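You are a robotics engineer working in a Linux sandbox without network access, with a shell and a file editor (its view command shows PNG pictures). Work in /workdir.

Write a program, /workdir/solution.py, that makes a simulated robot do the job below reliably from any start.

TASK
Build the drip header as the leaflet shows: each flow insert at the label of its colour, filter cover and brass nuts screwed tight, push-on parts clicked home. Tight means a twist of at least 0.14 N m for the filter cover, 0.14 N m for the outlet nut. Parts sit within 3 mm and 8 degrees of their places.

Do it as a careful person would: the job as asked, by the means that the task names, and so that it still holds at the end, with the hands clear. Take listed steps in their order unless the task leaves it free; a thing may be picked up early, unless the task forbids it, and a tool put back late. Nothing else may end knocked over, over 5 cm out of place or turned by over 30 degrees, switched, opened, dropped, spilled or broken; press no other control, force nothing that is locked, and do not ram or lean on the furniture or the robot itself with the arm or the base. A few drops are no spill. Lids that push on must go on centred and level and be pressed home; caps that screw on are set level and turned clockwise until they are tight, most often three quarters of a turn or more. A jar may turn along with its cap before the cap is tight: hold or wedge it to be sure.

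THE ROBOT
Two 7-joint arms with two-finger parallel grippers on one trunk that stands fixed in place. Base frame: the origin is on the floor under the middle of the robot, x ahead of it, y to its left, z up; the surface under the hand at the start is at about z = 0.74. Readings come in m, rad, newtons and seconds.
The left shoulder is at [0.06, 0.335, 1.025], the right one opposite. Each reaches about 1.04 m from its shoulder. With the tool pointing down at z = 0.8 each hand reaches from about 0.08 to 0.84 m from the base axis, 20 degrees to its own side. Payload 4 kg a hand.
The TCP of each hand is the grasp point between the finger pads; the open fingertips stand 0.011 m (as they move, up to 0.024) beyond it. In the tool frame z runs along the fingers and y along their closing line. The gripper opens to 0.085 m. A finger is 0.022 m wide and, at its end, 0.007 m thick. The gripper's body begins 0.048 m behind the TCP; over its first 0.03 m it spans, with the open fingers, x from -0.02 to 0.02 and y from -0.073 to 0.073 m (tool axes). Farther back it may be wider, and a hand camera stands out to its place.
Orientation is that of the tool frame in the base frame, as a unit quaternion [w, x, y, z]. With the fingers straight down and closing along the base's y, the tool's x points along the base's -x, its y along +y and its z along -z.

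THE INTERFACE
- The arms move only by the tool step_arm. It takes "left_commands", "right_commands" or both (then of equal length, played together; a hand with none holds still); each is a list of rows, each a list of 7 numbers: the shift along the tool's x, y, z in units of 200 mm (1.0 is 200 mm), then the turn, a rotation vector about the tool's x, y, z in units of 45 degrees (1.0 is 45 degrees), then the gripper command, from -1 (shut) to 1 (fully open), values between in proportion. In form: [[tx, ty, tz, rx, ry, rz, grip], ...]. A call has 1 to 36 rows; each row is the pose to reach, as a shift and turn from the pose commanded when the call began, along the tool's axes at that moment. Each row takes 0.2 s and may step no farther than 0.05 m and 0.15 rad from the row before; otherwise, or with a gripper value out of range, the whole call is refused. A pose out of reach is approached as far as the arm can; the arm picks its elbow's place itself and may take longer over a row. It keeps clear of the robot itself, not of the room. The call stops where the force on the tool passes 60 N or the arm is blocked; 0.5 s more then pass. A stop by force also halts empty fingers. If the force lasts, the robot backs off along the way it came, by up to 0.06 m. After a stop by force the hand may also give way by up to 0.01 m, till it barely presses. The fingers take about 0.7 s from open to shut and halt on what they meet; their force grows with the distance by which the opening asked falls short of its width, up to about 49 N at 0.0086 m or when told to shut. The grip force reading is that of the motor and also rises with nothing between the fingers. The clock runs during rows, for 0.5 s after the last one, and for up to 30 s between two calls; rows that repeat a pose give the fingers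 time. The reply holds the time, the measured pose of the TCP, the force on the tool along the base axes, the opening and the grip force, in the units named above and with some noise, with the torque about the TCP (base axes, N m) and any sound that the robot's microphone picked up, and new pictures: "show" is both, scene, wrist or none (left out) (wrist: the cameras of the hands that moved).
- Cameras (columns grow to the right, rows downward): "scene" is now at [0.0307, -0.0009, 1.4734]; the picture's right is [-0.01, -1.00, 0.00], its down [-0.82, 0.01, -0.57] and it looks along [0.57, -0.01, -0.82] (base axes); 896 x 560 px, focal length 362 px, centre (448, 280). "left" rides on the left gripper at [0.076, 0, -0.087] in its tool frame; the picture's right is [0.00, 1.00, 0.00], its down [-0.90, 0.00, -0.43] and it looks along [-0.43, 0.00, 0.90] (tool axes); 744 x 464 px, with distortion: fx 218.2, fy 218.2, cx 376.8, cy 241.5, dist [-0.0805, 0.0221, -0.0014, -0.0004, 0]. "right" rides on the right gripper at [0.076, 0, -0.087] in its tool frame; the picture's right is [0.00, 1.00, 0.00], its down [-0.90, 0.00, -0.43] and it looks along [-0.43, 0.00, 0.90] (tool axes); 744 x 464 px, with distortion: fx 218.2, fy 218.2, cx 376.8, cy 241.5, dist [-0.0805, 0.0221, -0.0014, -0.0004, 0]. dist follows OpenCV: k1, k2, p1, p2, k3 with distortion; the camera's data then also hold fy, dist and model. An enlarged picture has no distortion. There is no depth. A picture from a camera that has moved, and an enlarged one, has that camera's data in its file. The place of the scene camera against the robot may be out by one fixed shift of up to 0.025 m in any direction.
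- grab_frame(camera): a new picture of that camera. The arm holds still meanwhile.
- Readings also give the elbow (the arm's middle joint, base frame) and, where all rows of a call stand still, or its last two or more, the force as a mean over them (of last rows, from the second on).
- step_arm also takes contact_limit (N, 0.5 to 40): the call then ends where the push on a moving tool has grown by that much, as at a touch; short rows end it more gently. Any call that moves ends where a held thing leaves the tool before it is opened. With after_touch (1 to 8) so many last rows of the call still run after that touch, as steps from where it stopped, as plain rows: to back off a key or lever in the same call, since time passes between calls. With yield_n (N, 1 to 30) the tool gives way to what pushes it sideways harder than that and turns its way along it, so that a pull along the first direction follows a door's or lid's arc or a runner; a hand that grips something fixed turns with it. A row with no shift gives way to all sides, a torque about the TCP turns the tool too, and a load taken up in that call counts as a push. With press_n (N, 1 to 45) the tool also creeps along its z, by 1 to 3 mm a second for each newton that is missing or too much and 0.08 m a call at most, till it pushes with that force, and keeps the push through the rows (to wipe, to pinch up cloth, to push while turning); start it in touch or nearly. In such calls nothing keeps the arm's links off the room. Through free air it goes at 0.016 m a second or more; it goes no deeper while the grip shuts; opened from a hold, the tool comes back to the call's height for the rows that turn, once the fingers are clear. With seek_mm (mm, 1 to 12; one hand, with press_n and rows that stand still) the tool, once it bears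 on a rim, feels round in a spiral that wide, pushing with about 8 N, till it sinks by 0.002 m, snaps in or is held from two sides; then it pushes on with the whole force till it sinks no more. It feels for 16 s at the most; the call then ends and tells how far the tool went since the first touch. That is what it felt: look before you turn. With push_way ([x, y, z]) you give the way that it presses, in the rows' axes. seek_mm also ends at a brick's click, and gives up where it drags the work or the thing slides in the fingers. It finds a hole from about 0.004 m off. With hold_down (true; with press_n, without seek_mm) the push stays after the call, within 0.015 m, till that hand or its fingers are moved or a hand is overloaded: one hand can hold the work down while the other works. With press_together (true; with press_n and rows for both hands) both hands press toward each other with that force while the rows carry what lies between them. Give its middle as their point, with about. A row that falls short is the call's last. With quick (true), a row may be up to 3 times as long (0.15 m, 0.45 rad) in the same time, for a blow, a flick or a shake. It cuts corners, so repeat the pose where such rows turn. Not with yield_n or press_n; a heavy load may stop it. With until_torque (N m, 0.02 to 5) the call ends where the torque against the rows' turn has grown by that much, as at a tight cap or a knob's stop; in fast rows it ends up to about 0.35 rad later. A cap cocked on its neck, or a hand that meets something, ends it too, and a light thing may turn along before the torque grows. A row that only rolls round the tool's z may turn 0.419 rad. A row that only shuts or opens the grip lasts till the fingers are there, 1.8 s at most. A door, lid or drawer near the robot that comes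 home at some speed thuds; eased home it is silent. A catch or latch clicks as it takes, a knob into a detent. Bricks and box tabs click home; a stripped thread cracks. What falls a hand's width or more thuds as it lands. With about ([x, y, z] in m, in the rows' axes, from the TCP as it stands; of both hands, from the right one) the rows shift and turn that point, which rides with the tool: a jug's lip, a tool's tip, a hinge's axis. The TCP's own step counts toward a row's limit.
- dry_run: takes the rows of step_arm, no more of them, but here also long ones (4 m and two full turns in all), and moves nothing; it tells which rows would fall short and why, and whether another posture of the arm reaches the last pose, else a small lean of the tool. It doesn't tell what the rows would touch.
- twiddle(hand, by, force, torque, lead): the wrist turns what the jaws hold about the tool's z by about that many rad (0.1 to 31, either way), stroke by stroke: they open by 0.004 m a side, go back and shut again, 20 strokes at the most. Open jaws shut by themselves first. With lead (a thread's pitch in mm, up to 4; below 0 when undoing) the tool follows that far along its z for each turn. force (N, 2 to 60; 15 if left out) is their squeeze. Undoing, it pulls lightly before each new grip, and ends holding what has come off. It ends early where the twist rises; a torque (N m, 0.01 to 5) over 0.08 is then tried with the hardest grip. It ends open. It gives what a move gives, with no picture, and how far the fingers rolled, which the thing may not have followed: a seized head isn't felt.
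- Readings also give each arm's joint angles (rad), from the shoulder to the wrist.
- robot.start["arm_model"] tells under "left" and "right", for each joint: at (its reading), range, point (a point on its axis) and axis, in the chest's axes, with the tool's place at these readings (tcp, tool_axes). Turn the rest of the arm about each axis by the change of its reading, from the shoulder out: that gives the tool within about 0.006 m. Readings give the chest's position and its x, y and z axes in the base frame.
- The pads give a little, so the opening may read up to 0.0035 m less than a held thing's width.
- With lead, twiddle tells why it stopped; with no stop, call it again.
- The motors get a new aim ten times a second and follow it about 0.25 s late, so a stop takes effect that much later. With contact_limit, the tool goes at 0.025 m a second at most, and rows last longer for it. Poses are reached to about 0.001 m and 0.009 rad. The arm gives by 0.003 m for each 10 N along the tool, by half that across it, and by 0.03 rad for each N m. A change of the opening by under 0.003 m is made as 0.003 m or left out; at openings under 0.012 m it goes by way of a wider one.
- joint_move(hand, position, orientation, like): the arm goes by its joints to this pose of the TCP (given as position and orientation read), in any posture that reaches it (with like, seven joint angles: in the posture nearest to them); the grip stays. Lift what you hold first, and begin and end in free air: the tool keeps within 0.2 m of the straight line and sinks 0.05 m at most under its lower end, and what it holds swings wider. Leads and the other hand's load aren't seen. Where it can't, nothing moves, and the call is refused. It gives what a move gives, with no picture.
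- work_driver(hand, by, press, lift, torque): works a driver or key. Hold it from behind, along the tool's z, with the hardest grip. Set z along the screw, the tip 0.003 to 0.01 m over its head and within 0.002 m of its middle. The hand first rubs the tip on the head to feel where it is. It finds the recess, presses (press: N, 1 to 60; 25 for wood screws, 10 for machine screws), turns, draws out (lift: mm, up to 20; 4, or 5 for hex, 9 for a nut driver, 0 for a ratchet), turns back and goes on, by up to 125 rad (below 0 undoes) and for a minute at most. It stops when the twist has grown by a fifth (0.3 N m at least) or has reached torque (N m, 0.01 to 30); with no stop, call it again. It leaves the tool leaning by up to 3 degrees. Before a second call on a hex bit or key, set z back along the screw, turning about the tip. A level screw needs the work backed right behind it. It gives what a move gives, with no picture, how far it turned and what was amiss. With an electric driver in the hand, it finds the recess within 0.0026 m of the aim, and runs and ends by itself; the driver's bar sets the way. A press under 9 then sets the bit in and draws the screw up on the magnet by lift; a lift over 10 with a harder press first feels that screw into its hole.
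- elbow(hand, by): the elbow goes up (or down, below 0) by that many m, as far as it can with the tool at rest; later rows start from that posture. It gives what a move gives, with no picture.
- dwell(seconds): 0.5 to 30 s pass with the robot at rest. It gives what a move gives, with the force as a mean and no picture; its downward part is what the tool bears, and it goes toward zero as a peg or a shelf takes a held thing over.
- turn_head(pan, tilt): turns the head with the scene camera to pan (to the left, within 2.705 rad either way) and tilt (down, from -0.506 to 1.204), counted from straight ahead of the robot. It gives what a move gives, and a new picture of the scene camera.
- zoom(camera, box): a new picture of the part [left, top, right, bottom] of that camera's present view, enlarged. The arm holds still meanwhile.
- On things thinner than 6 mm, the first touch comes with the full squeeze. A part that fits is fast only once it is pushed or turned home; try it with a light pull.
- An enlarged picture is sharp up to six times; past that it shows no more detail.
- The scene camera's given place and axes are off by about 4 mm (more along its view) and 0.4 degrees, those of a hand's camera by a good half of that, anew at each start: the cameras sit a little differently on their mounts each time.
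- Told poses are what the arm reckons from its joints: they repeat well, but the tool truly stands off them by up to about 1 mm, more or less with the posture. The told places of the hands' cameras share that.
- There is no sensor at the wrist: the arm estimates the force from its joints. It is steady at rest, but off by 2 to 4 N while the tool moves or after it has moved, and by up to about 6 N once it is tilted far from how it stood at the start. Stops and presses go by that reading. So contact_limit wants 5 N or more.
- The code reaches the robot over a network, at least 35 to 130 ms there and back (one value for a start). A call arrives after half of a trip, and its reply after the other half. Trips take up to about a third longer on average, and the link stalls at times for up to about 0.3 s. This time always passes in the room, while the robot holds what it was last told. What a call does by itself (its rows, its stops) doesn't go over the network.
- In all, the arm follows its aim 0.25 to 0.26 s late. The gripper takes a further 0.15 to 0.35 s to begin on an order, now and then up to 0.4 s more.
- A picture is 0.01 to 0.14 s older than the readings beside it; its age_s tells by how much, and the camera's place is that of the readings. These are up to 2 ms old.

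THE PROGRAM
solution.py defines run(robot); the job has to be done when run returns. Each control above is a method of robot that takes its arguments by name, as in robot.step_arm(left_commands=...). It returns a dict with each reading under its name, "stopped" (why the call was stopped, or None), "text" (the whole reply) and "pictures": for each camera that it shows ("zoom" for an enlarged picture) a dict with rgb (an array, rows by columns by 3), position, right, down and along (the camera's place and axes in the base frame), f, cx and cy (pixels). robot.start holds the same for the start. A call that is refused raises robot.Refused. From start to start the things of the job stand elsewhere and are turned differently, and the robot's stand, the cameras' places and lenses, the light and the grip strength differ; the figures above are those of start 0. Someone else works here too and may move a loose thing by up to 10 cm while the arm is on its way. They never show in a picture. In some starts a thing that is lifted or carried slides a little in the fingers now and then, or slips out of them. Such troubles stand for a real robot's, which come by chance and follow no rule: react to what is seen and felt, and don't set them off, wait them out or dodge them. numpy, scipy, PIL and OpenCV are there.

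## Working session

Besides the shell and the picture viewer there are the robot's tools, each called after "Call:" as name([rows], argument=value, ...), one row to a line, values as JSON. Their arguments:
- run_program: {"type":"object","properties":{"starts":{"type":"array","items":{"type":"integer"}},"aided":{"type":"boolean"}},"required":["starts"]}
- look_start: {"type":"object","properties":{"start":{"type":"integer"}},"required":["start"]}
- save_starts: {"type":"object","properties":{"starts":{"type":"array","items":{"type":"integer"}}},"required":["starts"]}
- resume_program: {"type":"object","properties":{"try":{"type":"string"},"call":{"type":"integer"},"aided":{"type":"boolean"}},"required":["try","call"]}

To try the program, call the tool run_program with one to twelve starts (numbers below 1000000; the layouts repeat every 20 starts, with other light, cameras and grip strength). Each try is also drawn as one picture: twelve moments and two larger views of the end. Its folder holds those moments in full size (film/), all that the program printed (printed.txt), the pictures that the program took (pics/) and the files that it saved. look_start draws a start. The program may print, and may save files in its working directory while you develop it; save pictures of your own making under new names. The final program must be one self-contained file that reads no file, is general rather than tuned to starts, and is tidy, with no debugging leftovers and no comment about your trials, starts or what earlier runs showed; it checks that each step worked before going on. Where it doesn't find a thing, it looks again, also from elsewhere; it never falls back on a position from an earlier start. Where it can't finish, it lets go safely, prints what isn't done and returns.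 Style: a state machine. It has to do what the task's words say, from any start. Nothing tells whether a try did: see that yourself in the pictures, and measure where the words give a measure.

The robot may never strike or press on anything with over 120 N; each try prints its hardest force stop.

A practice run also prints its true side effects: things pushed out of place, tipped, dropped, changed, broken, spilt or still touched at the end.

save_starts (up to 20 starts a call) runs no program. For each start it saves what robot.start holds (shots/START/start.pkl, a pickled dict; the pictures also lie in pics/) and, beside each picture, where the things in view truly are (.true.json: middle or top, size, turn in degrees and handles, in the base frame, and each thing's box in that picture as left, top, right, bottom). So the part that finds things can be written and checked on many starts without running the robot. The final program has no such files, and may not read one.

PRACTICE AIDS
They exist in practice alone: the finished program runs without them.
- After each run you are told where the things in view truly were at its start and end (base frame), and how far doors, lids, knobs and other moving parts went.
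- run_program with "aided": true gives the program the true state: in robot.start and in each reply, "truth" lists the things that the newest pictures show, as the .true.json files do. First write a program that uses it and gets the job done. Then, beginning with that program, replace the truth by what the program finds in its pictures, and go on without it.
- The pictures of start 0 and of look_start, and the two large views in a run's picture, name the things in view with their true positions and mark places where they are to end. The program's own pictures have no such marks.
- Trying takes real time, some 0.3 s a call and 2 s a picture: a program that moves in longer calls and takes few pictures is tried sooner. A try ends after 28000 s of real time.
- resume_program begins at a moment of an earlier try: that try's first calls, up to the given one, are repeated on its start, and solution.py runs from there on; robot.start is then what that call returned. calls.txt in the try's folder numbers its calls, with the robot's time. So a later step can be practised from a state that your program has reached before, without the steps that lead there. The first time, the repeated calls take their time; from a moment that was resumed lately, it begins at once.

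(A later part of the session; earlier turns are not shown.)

```bash
cd /workdir && ls -la . src dev runs | head -100 && wc -l src/*.py && cat src/a_geom.py src/b_solids.py
```

```text
.:
total 40
drwxr-xr-x  8 agent agent 4096 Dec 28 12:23 .
drwxr-xr-x 22 root  root  4096 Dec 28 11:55 ..
drwxr-xr-x  3 agent agent 4096 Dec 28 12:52 dev
drwxr-xr-x  2 agent agent 4096 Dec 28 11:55 pics
drwxr-xr-x 23 agent agent 4096 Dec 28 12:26 runs
drwxr-xr-x 22 agent agent 4096 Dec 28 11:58 shots
-rw-r--r--  1 agent agent 3193 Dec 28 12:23 solution.py
drwxr-xr-x  2 agent agent 4096 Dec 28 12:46 src
drwxr-xr-x  3 agent agent 4096 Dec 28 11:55 start0

dev:
total 64600
drwxr-xr-x 3 agent agent    4096 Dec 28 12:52 .
drwxr-xr-x 8 agent agent    4096 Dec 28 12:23 ..
drwxr-xr-x 2 agent agent    4096 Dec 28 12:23 __pycache__
-rw-r--r-- 1 agent agent     455 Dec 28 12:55 a.txt
-rw-r--r-- 1 agent agent     210 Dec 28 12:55 b.txt
-rw-r--r-- 1 agent agent    2688 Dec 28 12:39 ba.py
-rw-r--r-- 1 agent agent    1444 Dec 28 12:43 ba2.py
-rw-r--r-- 1 agent agent     992 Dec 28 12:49 ba3.py
-rw-r--r-- 1 agent agent     513 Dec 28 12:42 cal_0_left.pkl
-rw-r--r-- 1 agent agent     513 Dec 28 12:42 cal_0_right.pkl
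-rw-r--r-- 1 agent agent     513 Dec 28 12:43 cal_12_left.pkl
-rw-r--r-- 1 agent agent     513 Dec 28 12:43 cal_12_right.pkl
-rw-r--r-- 1 agent agent     513 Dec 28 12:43 cal_14_left.pkl
-rw-r--r-- 1 agent agent     513 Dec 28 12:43 cal_14_right.pkl
-rw-r--r-- 1 agent agent     513 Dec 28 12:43 cal_16_left.pkl
-rw-r--r-- 1 agent agent     513 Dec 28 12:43 cal_16_right.pkl
-rw-r--r-- 1 agent agent     513 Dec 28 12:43 cal_17_left.pkl
-rw-r--r-- 1 agent agent     513 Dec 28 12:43 cal_17_right.pkl
-rw-r--r-- 1 agent agent     513 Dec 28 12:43 cal_18_left.pkl
-rw-r--r-- 1 agent agent     513 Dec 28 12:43 cal_18_right.pkl
-rw-r--r-- 1 agent agent     513 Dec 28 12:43 cal_19_left.pkl
-rw-r--r-- 1 agent agent     513 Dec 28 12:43 cal_19_right.pkl
-rw-r--r-- 1 agent agent     513 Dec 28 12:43 cal_1_left.pkl
-rw-r--r-- 1 agent agent     513 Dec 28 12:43 cal_1_right.pkl
-rw-r--r-- 1 agent agent     513 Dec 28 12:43 cal_2_left.pkl
-rw-r--r-- 1 agent agent     513 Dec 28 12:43 cal_2_right.pkl
-rw-r--r-- 1 agent agent     513 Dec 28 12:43 cal_4_left.pkl
-rw-r--r-- 1 agent agent     513 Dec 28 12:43 cal_4_right.pkl
-rw-r--r-- 1 agent agent     513 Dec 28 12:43 cal_5_left.pkl
-rw-r--r-- 1 agent agent     513 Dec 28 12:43 cal_5_right.pkl
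-rw-r--r-- 1 agent agent     513 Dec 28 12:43 cal_7_left.pkl
-rw-r--r-- 1 agent agent     513 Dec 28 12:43 cal_7_right.pkl
-rw-r--r-- 1 agent agent     513 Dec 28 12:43 cal_8_left.pkl
-rw-r--r-- 1 agent agent     513 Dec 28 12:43 cal_8_right.pkl
-rw-r--r-- 1 agent agent     513 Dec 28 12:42 cal_9_left.pkl
-rw-r--r-- 1 agent agent     513 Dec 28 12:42 cal_9_right.pkl
-rw-r--r-- 1 agent agent    2089 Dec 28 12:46 calh.py
-rw-r--r-- 1 agent agent 1279426 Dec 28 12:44 col.pkl
-rw-r--r-- 1 agent agent    2212 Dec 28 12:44 col.py
-rw-r--r-- 1 agent agent     113 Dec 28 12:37 core.py
-rw-r--r-- 1 agent agent     109 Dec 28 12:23 core0.py
-rw-r--r-- 1 agent agent     427 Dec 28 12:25 data.py
-rw-r--r-- 1 agent agent    1882 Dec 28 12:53 det.py
-rw-r--r-- 1 agent agent 1637023 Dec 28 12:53 det0.png
-rw-r--r-- 1 agent agent 1463434 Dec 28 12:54 det1.png
-rw-r--r-- 1 agent agent 1286734 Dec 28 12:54 det12.png
-rw-r--r-- 1 agent agent 1568971 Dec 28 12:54 det14.png
-rw-r--r-- 1 agent agent 1291893 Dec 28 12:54 det16.png
-rw-r--r-- 1 agent agent 1216460 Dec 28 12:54 det17.png
-rw-r--r-- 1 agent agent 1600112 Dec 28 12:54 det18.png
-rw-r--r-- 1 agent agent 1400344 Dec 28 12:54 det19.png
-rw-r--r-- 1 agent agent 1277639 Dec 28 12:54 det2.png
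-rw-r--r-- 1 agent agent    1483 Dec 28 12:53 det2.py
-rw-r--r-- 1 agent agent 1368557 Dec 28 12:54 det4.png
-rw-r--r-- 1 agent agent 1705260 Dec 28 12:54 det5.png
-rw-r--r-- 1 agent agent 1215123 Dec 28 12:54 det7.png
-rw-r--r-- 1 agent agent 1287151 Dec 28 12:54 det8.png
-rw-r--r-- 1 agent agent 1660772 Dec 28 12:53 det9.png
-rw-r--r-- 1 agent agent    2391 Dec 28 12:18 g4.py
-rw-r--r-- 1 agent agent    1139 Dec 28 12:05 geo1.py
-rw-r--r-- 1 agent agent    2253 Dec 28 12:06 geo2.py
-rw-r--r-- 1 agent agent    1803 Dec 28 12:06 geo3.py
-rw-r--r-- 1 agent agent    1235 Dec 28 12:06 gl.py
-rw-r--r-- 1 agent agent     184 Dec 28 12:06 he_left_0.5.npy
-rw-r--r-- 1 agent agent     184 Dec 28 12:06 he_left_0.npy
-rw-r--r-- 1 agent agent     184 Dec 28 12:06 he_right_0.5.npy
-rw-r--r-- 1 agent agent     184 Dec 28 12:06 he_right_0.npy
-rw-r--r-- 1 agent agent    1436 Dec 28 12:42 hp.pkl
-rw-r--r-- 1 agent agent    6571 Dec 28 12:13 lib0.py
-rw-r--r-- 1 agent agent 3316486 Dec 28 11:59 m0.png
-rw-r--r-- 1 agent agent 3359450 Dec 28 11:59 m1.png
-rw-r--r-- 1 agent agent    4505 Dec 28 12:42 model0.py
-rw-r--r-- 1 agent agent     452 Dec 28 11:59 mont.py
-rw-r--r-- 1 agent agent 2681935 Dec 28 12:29 mos0.png
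-rw-r--r-- 1 agent agent 2508270 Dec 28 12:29 mos1.png
-rw-r--r-- 1 agent agent 2211915 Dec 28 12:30 mos12.png
-rw-r--r-- 1 agent agent 2593701 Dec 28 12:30 mos14.png
-rw-r--r-- 1 agent agent 2091642 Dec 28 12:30 mos16.png
-rw-r--r-- 1 agent agent 2066886 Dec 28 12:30 mos17.png
-rw-r--r-- 1 agent agent 2666265 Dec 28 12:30 mos18.png
-rw-r--r-- 1 agent agent 2425554 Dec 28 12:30 mos19.png
-rw-r--r-- 1 agent agent 2093401 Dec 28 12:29 mos2.png
-rw-r--r-- 1 agent agent 2651266 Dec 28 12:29 mos5.png
-rw-r--r-- 1 agent agent 1992147 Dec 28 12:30 mos7.png
-rw-r--r-- 1 agent agent 2068519 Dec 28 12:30 mos8.png
  128 src/a_geom.py
  171 src/b_solids.py
  178 src/c_things.py
  281 src/d_view.py
  374 src/e_world.py
 1132 total
import itertools
import math
from collections import Counter
from dataclasses import dataclass, field, replace
from functools import cached_property, lru_cache

import cv2
import numpy as np
from scipy.spatial.transform import Rotation

MM = 0.001
TABLE_Z = 0.74
UP = np.array([0.0, 0.0, 1.0])
HANDS = ("left", "right")


class Trouble(Exception):
    """A step did not go as planned."""


# ---------------------------------------------------------------- geometry

def norm(v):
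    return np.linalg.norm(v, axis=-1)


def unit(v):
    return v / np.maximum(norm(v), 1e-12)[..., None]


def dot(a, b):
    return np.sum(a * b, axis=-1)


def angle(a, b):
    """The angle between unit vectors, in degrees."""
    return np.degrees(np.arccos(np.clip(dot(a, b), -1.0, 1.0)))


def heading(degrees):
    """The level unit vector that points this many degrees left of straight ahead."""
    a = np.radians(degrees)
    return np.stack([np.cos(a), np.sin(a), np.zeros_like(a)], axis=-1)


def leaning(yaw, lean):
    """The unit vector that leans from upright toward this heading."""
    return math.sin(math.radians(lean)) * heading(yaw) + math.cos(math.radians(lean)) * UP


def bearing(v):
    return np.degrees(np.arctan2(v[..., 1], v[..., 0]))


def wrap(degrees):
    return (degrees + 180.0) % 360.0 - 180.0


def turn(rotation_vector):
    return Rotation.from_rotvec(rotation_vector).as_matrix()


def across(axis):
    """Two unit vectors square to the axis and to each other."""
    first = unit(np.cross(UP if abs(axis[2]) < 0.9 else [0.0, 1.0, 0.0], axis))
    return first, np.cross(axis, first)


def circle(count):
    """Unit vectors evenly round the z axis."""
    return heading(np.arange(count) * 360.0 / count)


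def box_points(low, high, spacing):
    """Points on the faces of a box."""
    ticks = [np.linspace(a, b, int(np.ceil((b - a) / spacing)) + 1) for a, b in zip(low, high)]
    grid = np.stack(np.meshgrid(*ticks), axis=-1).reshape(-1, 3)
    return grid[np.any(np.isclose(grid, low) | np.isclose(grid, high), axis=1)]


def within(corners, points):
    """How far the points lie inside a level convex polygon."""
    inward = unit(np.cross(UP, np.roll(corners, -1, axis=0) - corners))
    inward *= np.sign(dot(inward, corners.mean(axis=0) - corners))[:, None]
    return np.min(points @ inward.T - dot(corners, inward), axis=-1)


@dataclass(frozen=True, eq=False)
class Frame:
    """A place p and three axes (columns)."""
    p: np.ndarray
    axes: np.ndarray = field(default_factory=lambda: np.eye(3))

    @staticmethod
    def along(p, axis):
        """A frame whose z is this axis."""
        return Frame(np.asarray(p, float), np.column_stack([*across(axis), axis]))

    @staticmethod
    def level(p, yaw):
        return Frame(np.asarray(p, float), turn(math.radians(yaw) * UP))

    @property
    def z(self):
        return self.axes[:, 2]

    def to_base(self, points):
        return self.p + points @ self.axes.T

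    def to_local(self, points):
        return (points - self.p) @ self.axes

    def __matmul__(self, other):
        return Frame(self.to_base(other.p), self.axes @ other.axes)

    @property
    def inverse(self):
        return Frame(-self.p @ self.axes, self.axes.T)

    def shifted(self, by):
        return Frame(self.p + by, self.axes)

    def raised(self, by):
        return self.shifted(by * UP)

    def turned(self, rotation_vector, about):
        rotation = turn(rotation_vector)
        return Frame(about + rotation @ (self.p - about), rotation @ self.axes)


# ---------------------------------------------------------------- solids

class Lathe:
    """A solid of revolution round its z axis.

    The outline runs from the foot to the top as (height, radius, colour up to the next point), in mm.
    """

    def __init__(self, *outline):
        self.s, self.r = MM * np.array([point[:2] for point in outline], float).T
        self.colours = np.array([point[2] for point in outline[:-1]])
        self.low, self.high, self.radius = self.s.min(), self.s.max(), self.r.max()
        self.corners = box_points((-self.radius, -self.radius, self.low),
                                  (self.radius, self.radius, self.high), 1.0)

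    def cast(self, origin, rays):
        """How far each ray runs before it meets the solid, and the face that it meets."""
        depth, face = np.full(len(rays), np.inf), np.zeros(len(rays), int)
        a, b, c = dot(rays[:, :2], rays[:, :2]), rays[:, :2] @ origin[:2], origin[:2] @ origin[:2]
        rise = rays[:, 2] + 1e-12
        for k, (s0, s1, r0, r1) in enumerate(zip(self.s, self.s[1:], self.r, self.r[1:])):
            if s0 == s1:
                t = (s0 - origin[2]) / rise
                square = (a * t + 2.0 * b) * t + c
                hit = (square - r0 * r0) * (square - r1 * r1) <= 0.0
            else:
                slope = (r1 - r0) / (s1 - s0)
                start = r0 + slope * (origin[2] - s0)
                qa, qb = a - (slope * rise) ** 2 + 1e-12, b - slope * start * rise
                root = qb * qb - qa * (c - start * start)
                t = (-qb - np.sign(s1 - s0) * np.sqrt(np.maximum(root, 0.0))) / qa
                s = origin[2] + t * rise
                hit = (root > 0.0) & ((s - s0) * (s - s1) <= 0.0)
            hit &= (t > 0.0) & (t < depth)
            depth[hit], face[hit] = t[hit], k
        return depth, face

    def edges(self, origin, spacing):
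        """Points on the rims and on the outline as seen from origin, with their tangents."""
        points, tangents = [], []
        for s, r in zip(self.s, self.r):
            spokes = circle(int(2.0 * np.pi * r / spacing) + 8 * (r > 0.0))
            points.append(r * spokes + s * UP)
            tangents.append(np.cross(UP, spokes))
        for s0, s1, r0, r1 in zip(self.s, self.s[1:], self.r, self.r[1:]):
            if s1 - s0 < spacing:
                continue
            cosine = (r0 + (r1 - r0) / (s1 - s0) * (origin[2] - s0)) / (norm(origin[:2]) + 1e-9)
            share = shares(s1 - s0, spacing)
            for side in (-1.0, 1.0) if abs(cosine) < 0.95 else ():
                spoke = heading(bearing(origin) + side * math.degrees(math.acos(cosine)))
                run = (r1 - r0) * spoke + (s1 - s0) * UP
                points.append(r0 * spoke + s0 * UP + share * run)
                tangents.append(np.tile(unit(run), (len(share), 1)))
        return np.vstack(points), np.vstack(tangents)

    @cached_property
    def drums(self):
        """Cylinders (foot, top, radius) that together enclose the solid."""
        walls = [(s0, s1, max(r0, r1))
                 for s0, s1, r0, r1 in zip(self.s, self.s[1:], self.r, self.r[1:]) if s1 > s0]
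        drums = [list(walls[0])]
        for s0, s1, r in walls[1:]:
            if abs(r - drums[-1][2]) < 1.0 * MM:
                drums[-1][1:] = max(s1, drums[-1][1]), max(r, drums[-1][2])
            else:
                drums.append([s0, s1, r])
        return drums

    def gap(self, points):
        """The distance of each point from the solid; below zero inside it."""
        radius = np.hypot(points[:, 0], points[:, 1])
        return np.min([outside(np.column_stack([radius - r, np.abs(points[:, 2] - (s0 + s1) / 2.0)
                                                - (s1 - s0) / 2.0]))
                       for s0, s1, r in self.drums], axis=0)

    @cached_property
    def skin(self):
        """Points all over the outside."""
        return np.vstack([r * circle(20) + s * UP for s0, s1, r in self.drums
                          for s in np.linspace(s0, s1, int((s1 - s0) / 0.008) + 2)])


class Block:
    """A box between two corners, in mm."""

    def __init__(self, low, high, colour):
        self.low, self.high = MM * np.array(low, float), MM * np.array(high, float)
        self.colours = np.full(3, colour)
        self.corners = np.array(list(itertools.product(*zip(self.low, self.high))))

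    def cast(self, origin, rays):
        first, second = (self.low - origin) / (rays + 1e-12), (self.high - origin) / (rays + 1e-12)
        entries = np.minimum(first, second)
        entry, leave = entries.max(axis=1), np.maximum(first, second).min(axis=1)
        return np.where((entry < leave) & (entry > 0.0), entry, np.inf), entries.argmax(axis=1)

    def edges(self, origin, spacing):
        points, tangents = [], []
        for a, b in itertools.combinations(self.corners, 2):
            if np.count_nonzero(b - a) == 1 and norm(b - a) > 3.0 * spacing:
                points.append(a + shares(norm(b - a), 2.0 * spacing) * (b - a))
                tangents.append(np.tile(unit(b - a), (len(points[-1]), 1)))
        return np.vstack(points), np.vstack(tangents)

    def gap(self, points):
        return outside(np.maximum(self.low - points, points - self.high))


def shares(length, spacing):
    count = int(length / spacing)
    return (np.arange(count)[:, None] + 0.5) / count


def outside(excess):
    return norm(np.maximum(excess, 0.0)) + np.minimum(excess.max(axis=1), 0.0)


@dataclass(frozen=True, eq=False)
class Solid:
    """A shape at its place. Only exact ones are traced in pictures."""
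    shape: object
    frame: Frame
    exact: bool = True

    def carried(self, frame):
        return Solid(self.shape, frame @ self.frame, self.exact)

    @cached_property
    def corners(self):
        return self.frame.to_base(self.shape.corners)

    @cached_property
    def ball(self):
        middle = self.corners.mean(axis=0)
        return middle, norm(self.corners[0] - middle)

    def cast(self, origin, rays):
        return self.shape.cast(self.frame.to_local(origin), rays @ self.frame.axes)


def cast(solids, origin, rays):
    """For each ray: how far it runs, the solid (-1: none) and face that it meets, and the colour."""
    depth = np.full(len(rays), np.inf)
    which, face, colour = np.full((3, len(rays)), -1)
    for k, solid in enumerate(solids):
        toward, radius = solid.ball[0] - origin, solid.ball[1]
        near = np.flatnonzero((rays @ toward) ** 2 > toward @ toward - radius * radius)
        if len(near):
            run, met = solid.cast(origin, rays[near])
            first = run < depth[near]
            near, met = near[first], met[first]
            depth[near], which[near], face[near] = run[first], k, met
            colour[near] = solid.shape.colours[met]
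    return depth, which, face, colour


def clearance(points, solids, most=0.02):
    """The least distance between the points and the solids, counted up to `most`."""
    low, high = points.min(axis=0) - most, points.max(axis=0) + most
    for solid in solids:
        own_low, own_high = solid.corners.min(axis=0), solid.corners.max(axis=0)
        if np.all(own_low < high) and np.all(own_high > low):
            near = points[np.all((points > own_low - most) & (points < own_high + most), axis=1)]
            if len(near):
                most = min(most, solid.shape.gap(solid.frame.to_local(near)).min())
                if most < 0.0:
                    break
    return most
```

```bash
cd /workdir && cat src/c_things.py
```

```text
# ---------------------------------------------------------------- the things of the job

(MAT, WOOD, DARK, HOLE, DEEP, WHITE, GLASS, GREY, STEEL, BRASS, RED, PURPLE,
 BLUE, YELLOW, GREEN, ORANGE) = range(16)
LABEL_COLOURS = {"blue": BLUE, "yellow": YELLOW, "green": GREEN, "orange": ORANGE}
DROP, CLICK, SCREW = "drop in", "click home", "screw tight"


@dataclass(frozen=True, eq=False)
class Kind:
    """A kind of loose thing."""
    name: str
    shape: object
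    colour: int                 # the colour by which it is noticed
    joint: str = None
    hold: tuple = None          # the stretch of its height, in mm, that the pads may take
    leans: tuple = (0, 90, 180)  # how far its axis leans in the ways it can rest, the likeliest first
    rough: float = 0.25 * MM    # how far its true outline strays from the shape
    even: bool = False          # its outline is the same end for end
    mark: tuple = None          # a dark middle on one end: is it the top, radii in and beside it (mm)
    holes: tuple = ()           # where a rack has holes, in mm along it

    @cached_property
    def solids(self):
        mouth = Lathe((0, 6.8, DEEP), (0.1, 6.8, DEEP), (0.1, 0))
        return [Solid(self.shape, spot(0, 0))] + [Solid(mouth, spot(x, 0, self.height / MM), False)
                                                  for x in self.holes]

    @property
    def height(self):
        return self.shape.corners[:, 2].max()

    @property
    def middle(self):
        return self.height / 2.0 * UP

    @property
    def width(self):
        return 2.0 * self.shape.radius


SCREEN = Kind("filter screen", Lathe(
    (0, 0, RED), (0, 10.3, RED), (0.7, 11, RED), (16, 11, GREY), (50, 11, RED), (65.3, 11, RED),
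    (66, 10.3, RED), (66, 0)), RED, DROP, (20, 66), (0, 90), even=True)
CARTRIDGE = Kind("pressure cartridge", Lathe(
    (0, 0, WHITE), (0, 8.6, WHITE), (0.4, 9, WHITE), (4.6, 9, DARK), (6.1, 9, WHITE), (29.2, 9, DARK),
    (30.7, 9, WHITE), (35.6, 9, WHITE), (36, 8.6, WHITE), (36, 0)),
    WHITE, DROP, (0, 36), (0, 90), even=True)
CAP = Kind("cartridge cap", Lathe(
    (38, 0, DEEP), (38, 14.8, DEEP), (0, 14.8, PURPLE), (0, 17.7, PURPLE), (40.8, 17.7, PURPLE),
    (42, 16.5, PURPLE), (42, 0)), PURPLE, CLICK, (0, 41), (90, 0, 180), rough=0.4 * MM, even=True,
    mark=(False, 8.0, 16.2))
COVER = Kind("filter cover", Lathe(
    (69, 0, GLASS), (69, 21, GLASS), (0, 21, GLASS), (0, 24.2, DARK), (15.5, 24.2, DARK),
    (15.6, 23.6, GLASS), (72, 23.6, GLASS), (73, 22.6, GLASS), (73, 0)),
    GLASS, SCREW, (16, 72), (90, 0, 180), rough=0.5 * MM)
VENT = Kind("air vent", Lathe(
    (0, 0, WHITE), (0, 5.7, WHITE), (0.8, 6.5, WHITE), (14, 6.5, WHITE), (14, 11, WHITE), (37, 11, DARK),
    (37, 13, DARK), (43.5, 13, DARK), (45, 11.5, DARK), (45, 0)), WHITE, CLICK, (37, 44), (85, 0, 180))
GAUGE = Kind("pressure gauge", Lathe(
    (0, 0, BRASS), (0, 5, BRASS), (14, 5, BRASS), (14, 9, BRASS), (23, 9, STEEL), (23, 21, STEEL),
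    (39.5, 21, GREY), (41, 19.7, WHITE), (41, 0)), WHITE, CLICK, (23, 40), (0, 56, 90, 180))
WHEEL = Kind("handwheel", Lathe(
    (12, 0, HOLE), (12, 4.4, HOLE), (0, 4.4, RED), (0, 13.2, RED), (16, 13.2, RED), (17, 12.6, RED),
    (17, 0)), RED, CLICK, (0, 16), rough=0.9 * MM, even=True, mark=(False, 2.0, 8.0))
NUT = Kind("brass nut", Lathe(
    (35, 0, DEEP), (35, 12, DEEP), (0, 12, BRASS), (0, 14.2, BRASS), (37.2, 14.2, BRASS),
    (38, 13.4, BRASS), (38, 3.9, BRASS), (50, 3.9, BRASS), (56, 2.9, BRASS), (56, 0)),
    BRASS, SCREW, (0, 37), (90, 0), rough=0.4 * MM)
INSERTS = {colour: Kind(f"{name} flow insert", Lathe(
    (0, 0, colour), (0, 6, colour), (0.5, 6.5, colour), (31.5, 6.5, colour), (32, 6, colour),
    (32, 1.5, DARK), (32, 0)), colour, DROP, (0, 32), even=True, mark=(True, 0.5, 4.0))
    for name, colour in LABEL_COLOURS.items()}
RACKS = (Kind("long rack", Block((-89.5, -20, 0), (89.5, 20, 19.7), WOOD), WOOD, leans=(),
              holes=(-66, -22, 22, 66)),
         Kind("short rack", Block((-55, -25, 0), (55, 25, 21.8), WOOD), WOOD, leans=(), holes=(-32, 32)))
HOLE_DEPTH = 14.0 * MM
BOARD_TOP = 12.0

# The header, in mm: from the middle of its row of outlets, x runs to the back and y to the left.
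OUTLETS_Y = (90, 30, -30, -90)
STEMS_X, MAIN_X = 52, 98
FILTER_Y, CARTRIDGE_Y, GAUGE_Y, VENT_Y = 185, 125, 0, -120
BOARD = Block((-43.7, -149.3, 0), (132, 239.3, BOARD_TOP), WOOD)


def spot(x, y, z=0.0):
    return Frame(MM * np.array([x, y, z], float))


def label_block(colour):
    return Block((-41, -25, BOARD_TOP), (-21, 25, BOARD_TOP + 0.1), colour)


def header_solids(labels=()):
    """The bare header on its board, with the labels of these colours."""
    def socket(radius, shoulder, neck, top, bore, colour=DARK, inside=HOLE):
        body = [(shoulder, radius, colour), (shoulder, neck, colour)] if neck < radius else []
        return Lathe((BOARD_TOP, radius, colour), *body, (top, neck, colour), (top, bore, inside),
                     (top - 13, bore, inside), (top - 13, 0))

    outlet, branch = socket(14.4, 43.8, 10.5, 57.1, 7), Lathe((5, 9.7, DARK), (MAIN_X, 9.7))
    valve = Lathe((BOARD_TOP, 13, DARK), (47.8, 13, DARK), (47.8, 4, BRASS), (58.9, 4, BRASS),
                  (59.9, 3, BRASS), (59.9, 0))
    main = Lathe((-140, 0, DARK), (-140, 13.6, DARK), (215, 13.6, BRASS), (215, 16.7, BRASS),
                 (236.3, 16.7, BRASS), (236.3, 0))
    solids = [Solid(BOARD, spot(0, 0)),
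              Solid(Block((-12, 120, BOARD_TOP), (24, 220, BOARD_TOP + 0.1), WHITE), spot(0, 0)),
              Solid(main, Frame.along(spot(MAIN_X, 0, 30).p, heading(90.0))),
              Solid(socket(24.9, 51.9, 19, 64.9, 11.4), spot(MAIN_X, FILTER_Y)),
              Solid(socket(17.9, 49.8, 13.5, 63.1, 9.4), spot(MAIN_X, CARTRIDGE_Y)),
              Solid(socket(10.9, 0, 10.9, 63.2, 5.4, BRASS, DEEP), spot(MAIN_X, GAUGE_Y)),
              Solid(socket(11.9, 0, 11.9, 63.2, 6.9), spot(MAIN_X, VENT_Y))]
    for y in OUTLETS_Y:
        solids += [Solid(outlet, spot(0, y)), Solid(valve, spot(STEMS_X, y)),
                   Solid(branch, Frame.along(spot(0, y, 28.2).p, heading(0.0)))]
    solids += [Solid(Block((-17, -4.5, BOARD_TOP), (17, 4.5, 48), GREY), spot(MAIN_X, y), False)
               for y in (155, 60, -60)]
    return solids + [Solid(label_block(colour), spot(0, y)) for y, colour in zip(OUTLETS_Y, labels)]


@dataclass(eq=False)
class Seat:
    """Where a part belongs: the place of its foot on the header."""
    kind: Kind
    foot: Frame
    done: bool = False
    tries: int = 0


def leaflet_steps(labels):
    """The seats in the leaflet's order, given the labels' colours from the left."""
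    return [Seat(SCREEN, spot(MAIN_X, FILTER_Y, 52)), Seat(CARTRIDGE, spot(MAIN_X, CARTRIDGE_Y, 50)),
            Seat(CAP, spot(MAIN_X, CARTRIDGE_Y, 50)), Seat(COVER, spot(MAIN_X, FILTER_Y, 52)),
            Seat(VENT, spot(MAIN_X, VENT_Y, 50)), Seat(GAUGE, spot(MAIN_X, GAUGE_Y, 50)),
            *(Seat(WHEEL, spot(STEMS_X, y, 47.8)) for y in OUTLETS_Y),
            *(Seat(INSERTS[colour], spot(0, y, 44)) for y, colour in zip(OUTLETS_Y, labels)),
            *(Seat(NUT, spot(0, y, 44)) for y in OUTLETS_Y)]


@dataclass(eq=False)
class Thing:
    """A loose thing where it was last seen."""
    kind: Kind
    frame: Frame
    sure: bool = True           # no other way of lying would have looked the same

    @property
    def solid(self):
        return Solid(self.kind.shape, self.frame)

    @property
    def solids(self):
        return [solid.carried(self.frame) for solid in self.kind.solids]

    @property
    def middle(self):
        return self.frame.to_base(self.kind.middle)

    @property
    def lean(self):
        return angle(self.frame.z, UP)


def resting(kind, xy, yaw, lean, floor):
    """The frame of a thing that rests on this floor with its middle over xy."""
    frame = Frame.along(np.zeros(3), leaning(yaw, lean)) if lean else Frame.level(np.zeros(3), yaw)
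    foot = np.array([*xy[:2], 0.0]) - frame.to_base(kind.middle) * [1.0, 1.0, 0.0]
    return frame.shifted(foot).raised(floor - underside(kind, frame))


def underside(kind, frame):
    """The height of the thing's lowest point."""
    if not kind.leans:
        return frame.p[2]
    return frame.p[2] + np.min(kind.shape.s * frame.z[2] - kind.shape.r * norm(frame.z[:2]))
```

```bash
cd /workdir && cat src/d_view.py
```

```text
# ---------------------------------------------------------------- pictures

MAT_RGB = np.array([107.0, 130.0, 115.0])
# For each colour one or more clusters: middle and spread of (ln r/g, ln b/g, ln brightness).
SHADES = {
    MAT: [(-0.17, -0.12, -0.1, 0.03, 0.03, 0.2), (-0.15, -0.11, -0.6, 0.04, 0.04, 0.3)],
    WOOD: [(0.19, -0.36, 0.2, 0.04, 0.06, 0.3), (0.15, -0.4, -0.5, 0.07, 0.1, 0.4)],
    DARK: [(-0.03, 0.01, -0.85, 0.04, 0.05, 0.32)],
    HOLE: [(-0.04, 0.04, -1.5, 0.05, 0.06, 0.4)],
    DEEP: [(0.42, 0.58, -0.8, 0.1, 0.15, 0.3), (0.55, -1.0, -0.8, 0.2, 0.3, 0.5)],
    WHITE: [(-0.01, -0.04, 0.5, 0.03, 0.045, 0.16), (-0.03, -0.07, -0.05, 0.035, 0.045, 0.25)],
    GLASS: [(-0.05, -0.025, 0.15, 0.03, 0.03, 0.15), (-0.1, -0.06, 0.0, 0.025, 0.025, 0.14)],
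    GREY: [(-0.04, -0.03, -0.15, 0.05, 0.06, 0.35)],
    STEEL: [(-0.14, -0.08, -0.3, 0.035, 0.04, 0.25), (-0.02, -0.02, 0.2, 0.05, 0.07, 0.35)],
    BRASS: [(0.2, -0.78, 0.05, 0.06, 0.14, 0.4), (0.35, -1.1, -0.2, 0.1, 0.25, 0.45),
            (0.08, -0.45, 0.6, 0.05, 0.16, 0.15), (0.06, -0.85, -0.45, 0.08, 0.2, 0.35)],
    RED: [(0.93, -0.07, 0.05, 0.16, 0.07, 0.38)],
    PURPLE: [(0.41, 0.65, 0.03, 0.06, 0.1, 0.28)],
    BLUE: [(-0.43, 0.52, 0.05, 0.1, 0.11, 0.38)],
    YELLOW: [(0.13, -1.2, 0.3, 0.05, 0.26, 0.3)],
    GREEN: [(-0.65, -0.44, -0.1, 0.13, 0.09, 0.35)],
    ORANGE: [(0.63, -0.6, 0.3, 0.09, 0.18, 0.35)]}
ANY_COLOUR = -3.0


def shade(rgb):
    """The ratios of red and blue to green and the brightness against the mat's, as logarithms."""
    red, green, blue = np.moveaxis(np.log(rgb + 8.0), -1, 0)
    return np.stack([red - green, blue - green, np.maximum(np.maximum(red, green), blue) - 4.93], -1)


def likeness(shades, colour):
    """The log likelihood of the shades under this colour."""
    best = None
    for cluster in np.array(SHADES[colour], np.float32):
        misfit = np.square((shades - cluster[:3]) / cluster[3:]) @ np.ones(3, np.float32)
        value = -np.log(cluster[3:].prod() * 16.0) - 5.5 * np.log1p(misfit / 8.0)
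        best = value if best is None else np.maximum(best, value)
    return best


def joined(tiles):
    """One picture from equally enlarged tiles that a camera took from one place."""
    middles = np.array([[tile["cx"], tile["cy"]] for tile in tiles])
    corners = np.round(middles.max(axis=0) - middles).astype(int)
    height, width = tiles[0]["rgb"].shape[:2]
    rgb = np.zeros((corners[:, 1].max() + height, corners[:, 0].max() + width, 3), np.uint8)
    for tile, (left, top) in zip(tiles, corners):
        rgb[top:top + height, left:left + width] = tile["rgb"]
    return {**tiles[0], "rgb": rgb, "cx": middles[:, 0].max(), "cy": middles[:, 1].max()}


class Camera:
    """What is known of one camera: its error on the mount, and how it sees the green mat."""

    def __init__(self):
        self.mount = Frame(np.zeros(3))
        self.mat = MAT_RGB

    def balanced(self, rgb):
        """The picture in the colours that it would have if the mat looked as usual."""
        pixels = rgb[::4, ::4].reshape(-1, 3).astype(np.float32)
        red, blue, light = shade(pixels).T
        green = (red < -0.07) & (red > -0.5) & (red + blue < -0.14) & (blue > -0.35) & (light > -0.7)
        if green.mean() > 0.2:
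            self.mat = np.median(pixels[green & (light >= np.median(light[green]))], axis=0)
        return rgb * (MAT_RGB / self.mat).astype(np.float32)


@dataclass(eq=False)
class View:
    """An enlarged picture, the camera's place as it was told, and the hand that is in the way."""
    rgb: np.ndarray
    f: float
    middle: np.ndarray
    told: Frame
    camera: Camera
    hand: list = field(default_factory=list)

    @staticmethod
    def of(picture, camera, hand=()):
        axes = np.array([picture[k] for k in ("right", "down", "along")], float).T
        return View(camera.balanced(picture["rgb"]), picture["f"],
                    np.array([picture["cx"], picture["cy"]]) - 0.5,
                    Frame(np.array(picture["position"], float), axes), camera, list(hand))

    def coarse(self, point, grain):
        """The view with pixels of about this size at the point."""
        factor = max(int(round(self.scale(point) * grain)), 1)
        height, width = np.array(self.rgb.shape[:2]) // factor
        rgb = cv2.resize(self.rgb[:height * factor, :width * factor], (int(width), int(height)),
                         interpolation=cv2.INTER_AREA)
        return replace(self, rgb=rgb, f=self.f / factor, middle=(self.middle + 0.5) / factor - 0.5)

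    def cut(self, window):
        return replace(self, rgb=self.rgb[window], middle=self.middle - [window[1].start, window[0].start])

    @property
    def size(self):
        return np.array(self.rgb.shape[1::-1])

    @property
    def eye(self):
        return self.told @ self.camera.mount

    def project(self, points):
        local = self.eye.to_local(points)
        return self.middle + self.f * local[..., :2] / np.maximum(local[..., 2:], 0.01)

    def scale(self, points):
        """Pixels to the metre at these points."""
        return self.f / np.maximum(self.eye.to_local(points)[..., 2], 0.01)

    def rays(self, pixels):
        level = (pixels - self.middle) / self.f
        return unit(np.concatenate([level, np.ones_like(level[..., :1])], -1) @ self.eye.axes.T)

    def on_level(self, pixels, z):
        """Where the pixels' rays meet this height."""
        rays = self.rays(pixels)
        return self.eye.p + rays * (z - self.eye.p[2]) / np.minimum(rays[..., 2:], -0.05)

    def shows(self, pixels, margin=0.0):
        return np.all((pixels >= margin) & (pixels <= self.size - 1 - margin), axis=-1)

    def sample(self, pixels):
        """The colours at rows of pixels."""
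        return cv2.remap(self.rgb, pixels.astype(np.float32), None, cv2.INTER_LINEAR,
                         borderMode=cv2.BORDER_REPLICATE)

    def window(self, points, margin=0):
        """The rows and columns of the picture that hold these points."""
        pixels = self.project(points)
        low = np.clip(np.floor(pixels.min(axis=0)) - margin, 0, self.size).astype(int)
        high = np.clip(np.ceil(pixels.max(axis=0)) + margin + 1, 0, self.size).astype(int)
        return np.s_[low[1]:high[1], low[0]:high[0]]

    def pixels(self, window):
        return np.moveaxis(np.mgrid[window][::-1], 0, -1).astype(float)

    def inside(self, corners):
        """Which pixels look at a level convex polygon, or at what stands on it."""
        step = 8
        rows, columns = self.rgb.shape[:2]
        points = self.on_level(self.pixels(np.s_[0:rows:step, 0:columns:step]) + step / 2.0, corners[0, 2])
        depth = cv2.resize(within(corners, points), None, fx=step, fy=step)
        return depth[:rows, :columns] > 0.005

    def outline(self, solid, window):
        """The depth and colour (-1: none) that a solid gives to a window of the picture."""
        pixels = self.pixels(window)
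        depth, face = solid.cast(self.eye.p, self.rays(pixels.reshape(-1, 2)))
        colour = np.where(np.isfinite(depth), solid.shape.colours[face], -1)
        return depth.reshape(pixels.shape[:2]), colour.reshape(pixels.shape[:2])

    def draw(self, solids):
        """The depth and colour (-1: none) that the solids give to the whole picture."""
        depths, colours = np.full(self.size[::-1], np.inf), np.full(self.size[::-1], -1)
        for solid in solids:
            window = self.window(solid.corners)
            if depths[window].size:
                depth, colour = self.outline(solid, window)
                front = depth < depths[window]
                depths[window][front], colours[window][front] = depth[front], colour[front]
        return depths, colours


# ---------------------------------------------------------------- fitting solids to edges

class Trace:
    """The visible edges of some solids, each point with the picture's edges that cross its normal."""

    def __init__(self, view, solids, others, span, spacing, near=None):
        self.view, origin = view, view.eye.p
        points, tangents, owner = self._edge_points(solids, spacing)
        keep = view.shows(view.project(points), 3.0)
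        if near is not None:
            keep &= norm(points - near[0]) < near[1]
        points, tangents, owner = points[keep], tangents[keep], owner[keep]
        side = 0.3 * MM * unit(np.cross(points - origin, tangents))
        both = np.vstack([points + side, points - side]) - origin
        depth, which, face, colour = (
            values.reshape(2, -1) for values in cast([*solids, *others, *view.hand], origin, unit(both)))
        inner, index = np.argmin(np.where(which == owner, depth, np.inf), axis=0), np.arange(len(owner))
        keep = ((depth.min(axis=0) > norm(points - origin) - 4.0 * MM) & (which[inner, index] == owner)
                & ((which[0] != which[1]) | (face[0] != face[1])))
        self.source = np.flatnonzero(keep)
        self.points = points[keep]
        self.pixels = view.project(self.points)
        along = unit(view.project(self.points + 1e-4 * tangents[keep]) - self.pixels)
        outward = view.project(self.points + side[keep] * (2 * inner[keep, None] - 1)) - self.pixels
        self.normals = along[:, ::-1] * [1.0, -1.0]
        self.normals *= np.sign(dot(self.normals, outward))[:, None]
        self.scale = view.scale(self.points)
        inside, beyond = colour[inner, index][keep], np.maximum(colour[1 - inner, index][keep], MAT)
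        self.telling = inside != beyond
        self.offsets = self.strength = np.zeros((0, 1))
        if len(self.points):
            self._measure(along, inside, beyond, int(span * self.scale.mean()) + 6)

    def _edge_points(self, solids, spacing):
        lists = [[np.zeros((0, 3)), np.zeros((0, 3)), np.zeros(0, int)]]
        for k, solid in enumerate(solids):
            if solid.exact:
                points, tangents = solid.shape.edges(solid.frame.to_local(self.view.eye.p), spacing)
                lists.append([solid.frame.to_base(points), tangents @ solid.frame.axes.T,
                              np.full(len(points), k)])
        return [np.concatenate(column) for column in zip(*lists)]

    def _measure(self, along, inside, beyond, reach):
        steps = np.arange(-reach, reach + 1)
        line = self.pixels[:, None] + steps[:, None] * self.normals[:, None]
        rgb = np.mean([self.view.sample(line + k * along[:, None]) for k in (-1.0, 0.0, 1.0)], axis=0)
        shades, own, other = shade(rgb), np.zeros(line.shape[:2]), np.zeros(line.shape[:2])
        for colour in set(inside) | set(beyond):
            own[inside == colour] = likeness(shades[inside == colour], colour)
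            other[beyond == colour] = likeness(shades[beyond == colour], colour)
        within = 1.0 / (1.0 + np.exp(other - own) + np.exp(ANY_COLOUR - own))
        agreement = (within[:, :-6] + within[:, 1:-5]) * (2.0 - within[:, 5:-1] - within[:, 6:]) / 4.0
        slope = norm(rgb[:, 2:] - rgb[:, :-2])
        before, peak, after = slope[:, 1:-3], slope[:, 2:-2], slope[:, 3:-1]
        contrast = peak ** 2 / (peak ** 2 + (6.0 + 0.06 * norm(rgb[:, 3:-3])) ** 2)
        self.strength = (contrast * np.where(self.telling[:, None], 0.1 + 0.9 * agreement, 0.2)
                         * ((peak > before) & (peak >= after) & self.view.shows(line[:, 3:-3])))
        bend = np.minimum(before - 2.0 * peak + after, -1e-6)
        self.offsets = steps[3:-3] + np.clip(0.5 * (before - after) / bend, -0.5, 0.5)

    def rates(self, twists, about):
        """How fast each point moves along its normal, in pixels, with each twist (shift, turn)."""
        motion = twists[:, None, :3] + np.cross(twists[:, None, 3:], self.points - about)
        return dot(self.view.project(self.points + 1e-3 * motion) - self.pixels, self.normals).T * 1e3

    def pull(self, moved, width):
        """Where the picture's edges near the moved points lie, and how firmly each point is held."""
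        width = np.maximum(width * self.scale, 0.8)[:, None]
        weights = self.strength * np.exp(-0.5 * ((self.offsets - moved[:, None]) / width) ** 2)
        total = weights.sum(axis=1)
        return dot(weights, self.offsets) / (total + 1e-9), np.minimum(total, 1.0)


def freedom(shifts=(), turns=()):
    """Twists from the shifts (m) and turns (rad) that are to be expected."""
    return np.array([[*v, 0.0, 0.0, 0.0] for v in shifts] + [[0.0, 0.0, 0.0, *v] for v in turns]
                    ).reshape(-1, 6)


def fit(solids, frame, twists, views, others=(), span=3.0 * MM, near=None, mount=freedom(),
        spacing=1.5 * MM, rough=0.25 * MM):
    """Moves a body of solids by the twists until its edges lie on those of the pictures.

    Twists in `mount` also move the views' camera on its mount. Gives the body's new frame and
    the share of its edges that was found.
    """
    camera, count = views[0].camera, len(twists)
    x = np.zeros(count + len(mount))
    about = near[0] if near else frame.to_base(np.mean([solid.ball[0] for solid in solids], axis=0))
    start, first_mount, found = frame, camera.mount, 0.0
    for reach in np.maximum([span, span / 3.0, MM], 2.5 * rough):
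        placed = [solid.carried(frame) for solid in solids]
        traces = [Trace(view, placed, others, reach, spacing, near) for view in views]
        traces = [trace for trace in traces if len(trace.points)]
        if sum(trace.telling.sum() for trace in traces) < 10:
            return start, 0.0
        rates = np.vstack([np.hstack([
            trace.rates(twists, about),
            -trace.rates((mount.reshape(-1, 3) @ trace.view.eye.axes.T).reshape(-1, 6),
                         trace.view.eye.p)]) for trace in traces])
        splits, step = np.cumsum([len(trace.points) for trace in traces])[:-1], np.zeros_like(x)
        for width in np.geomspace(reach / 2.0, rough, 10):
            target, hold = np.hstack([trace.pull(moved, width) for trace, moved
                                      in zip(traces, np.split(rates @ step, splits))])
            weighted = rates.T * hold / (1.5 + (width * traces[0].scale.mean()) ** 2)
            step = np.linalg.solve(weighted @ rates + np.eye(len(x)), weighted @ target - x)
        x += step
        move, slip = x[:count] @ twists, x[count:] @ mount
        frame = start.turned(move[3:], about).shifted(move[:3])
        camera.mount = first_mount @ Frame(slip[:3], turn(slip[3:]))
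        found = np.mean(hold[np.concatenate([trace.telling for trace in traces])] > 0.25)
    return frame, found
```

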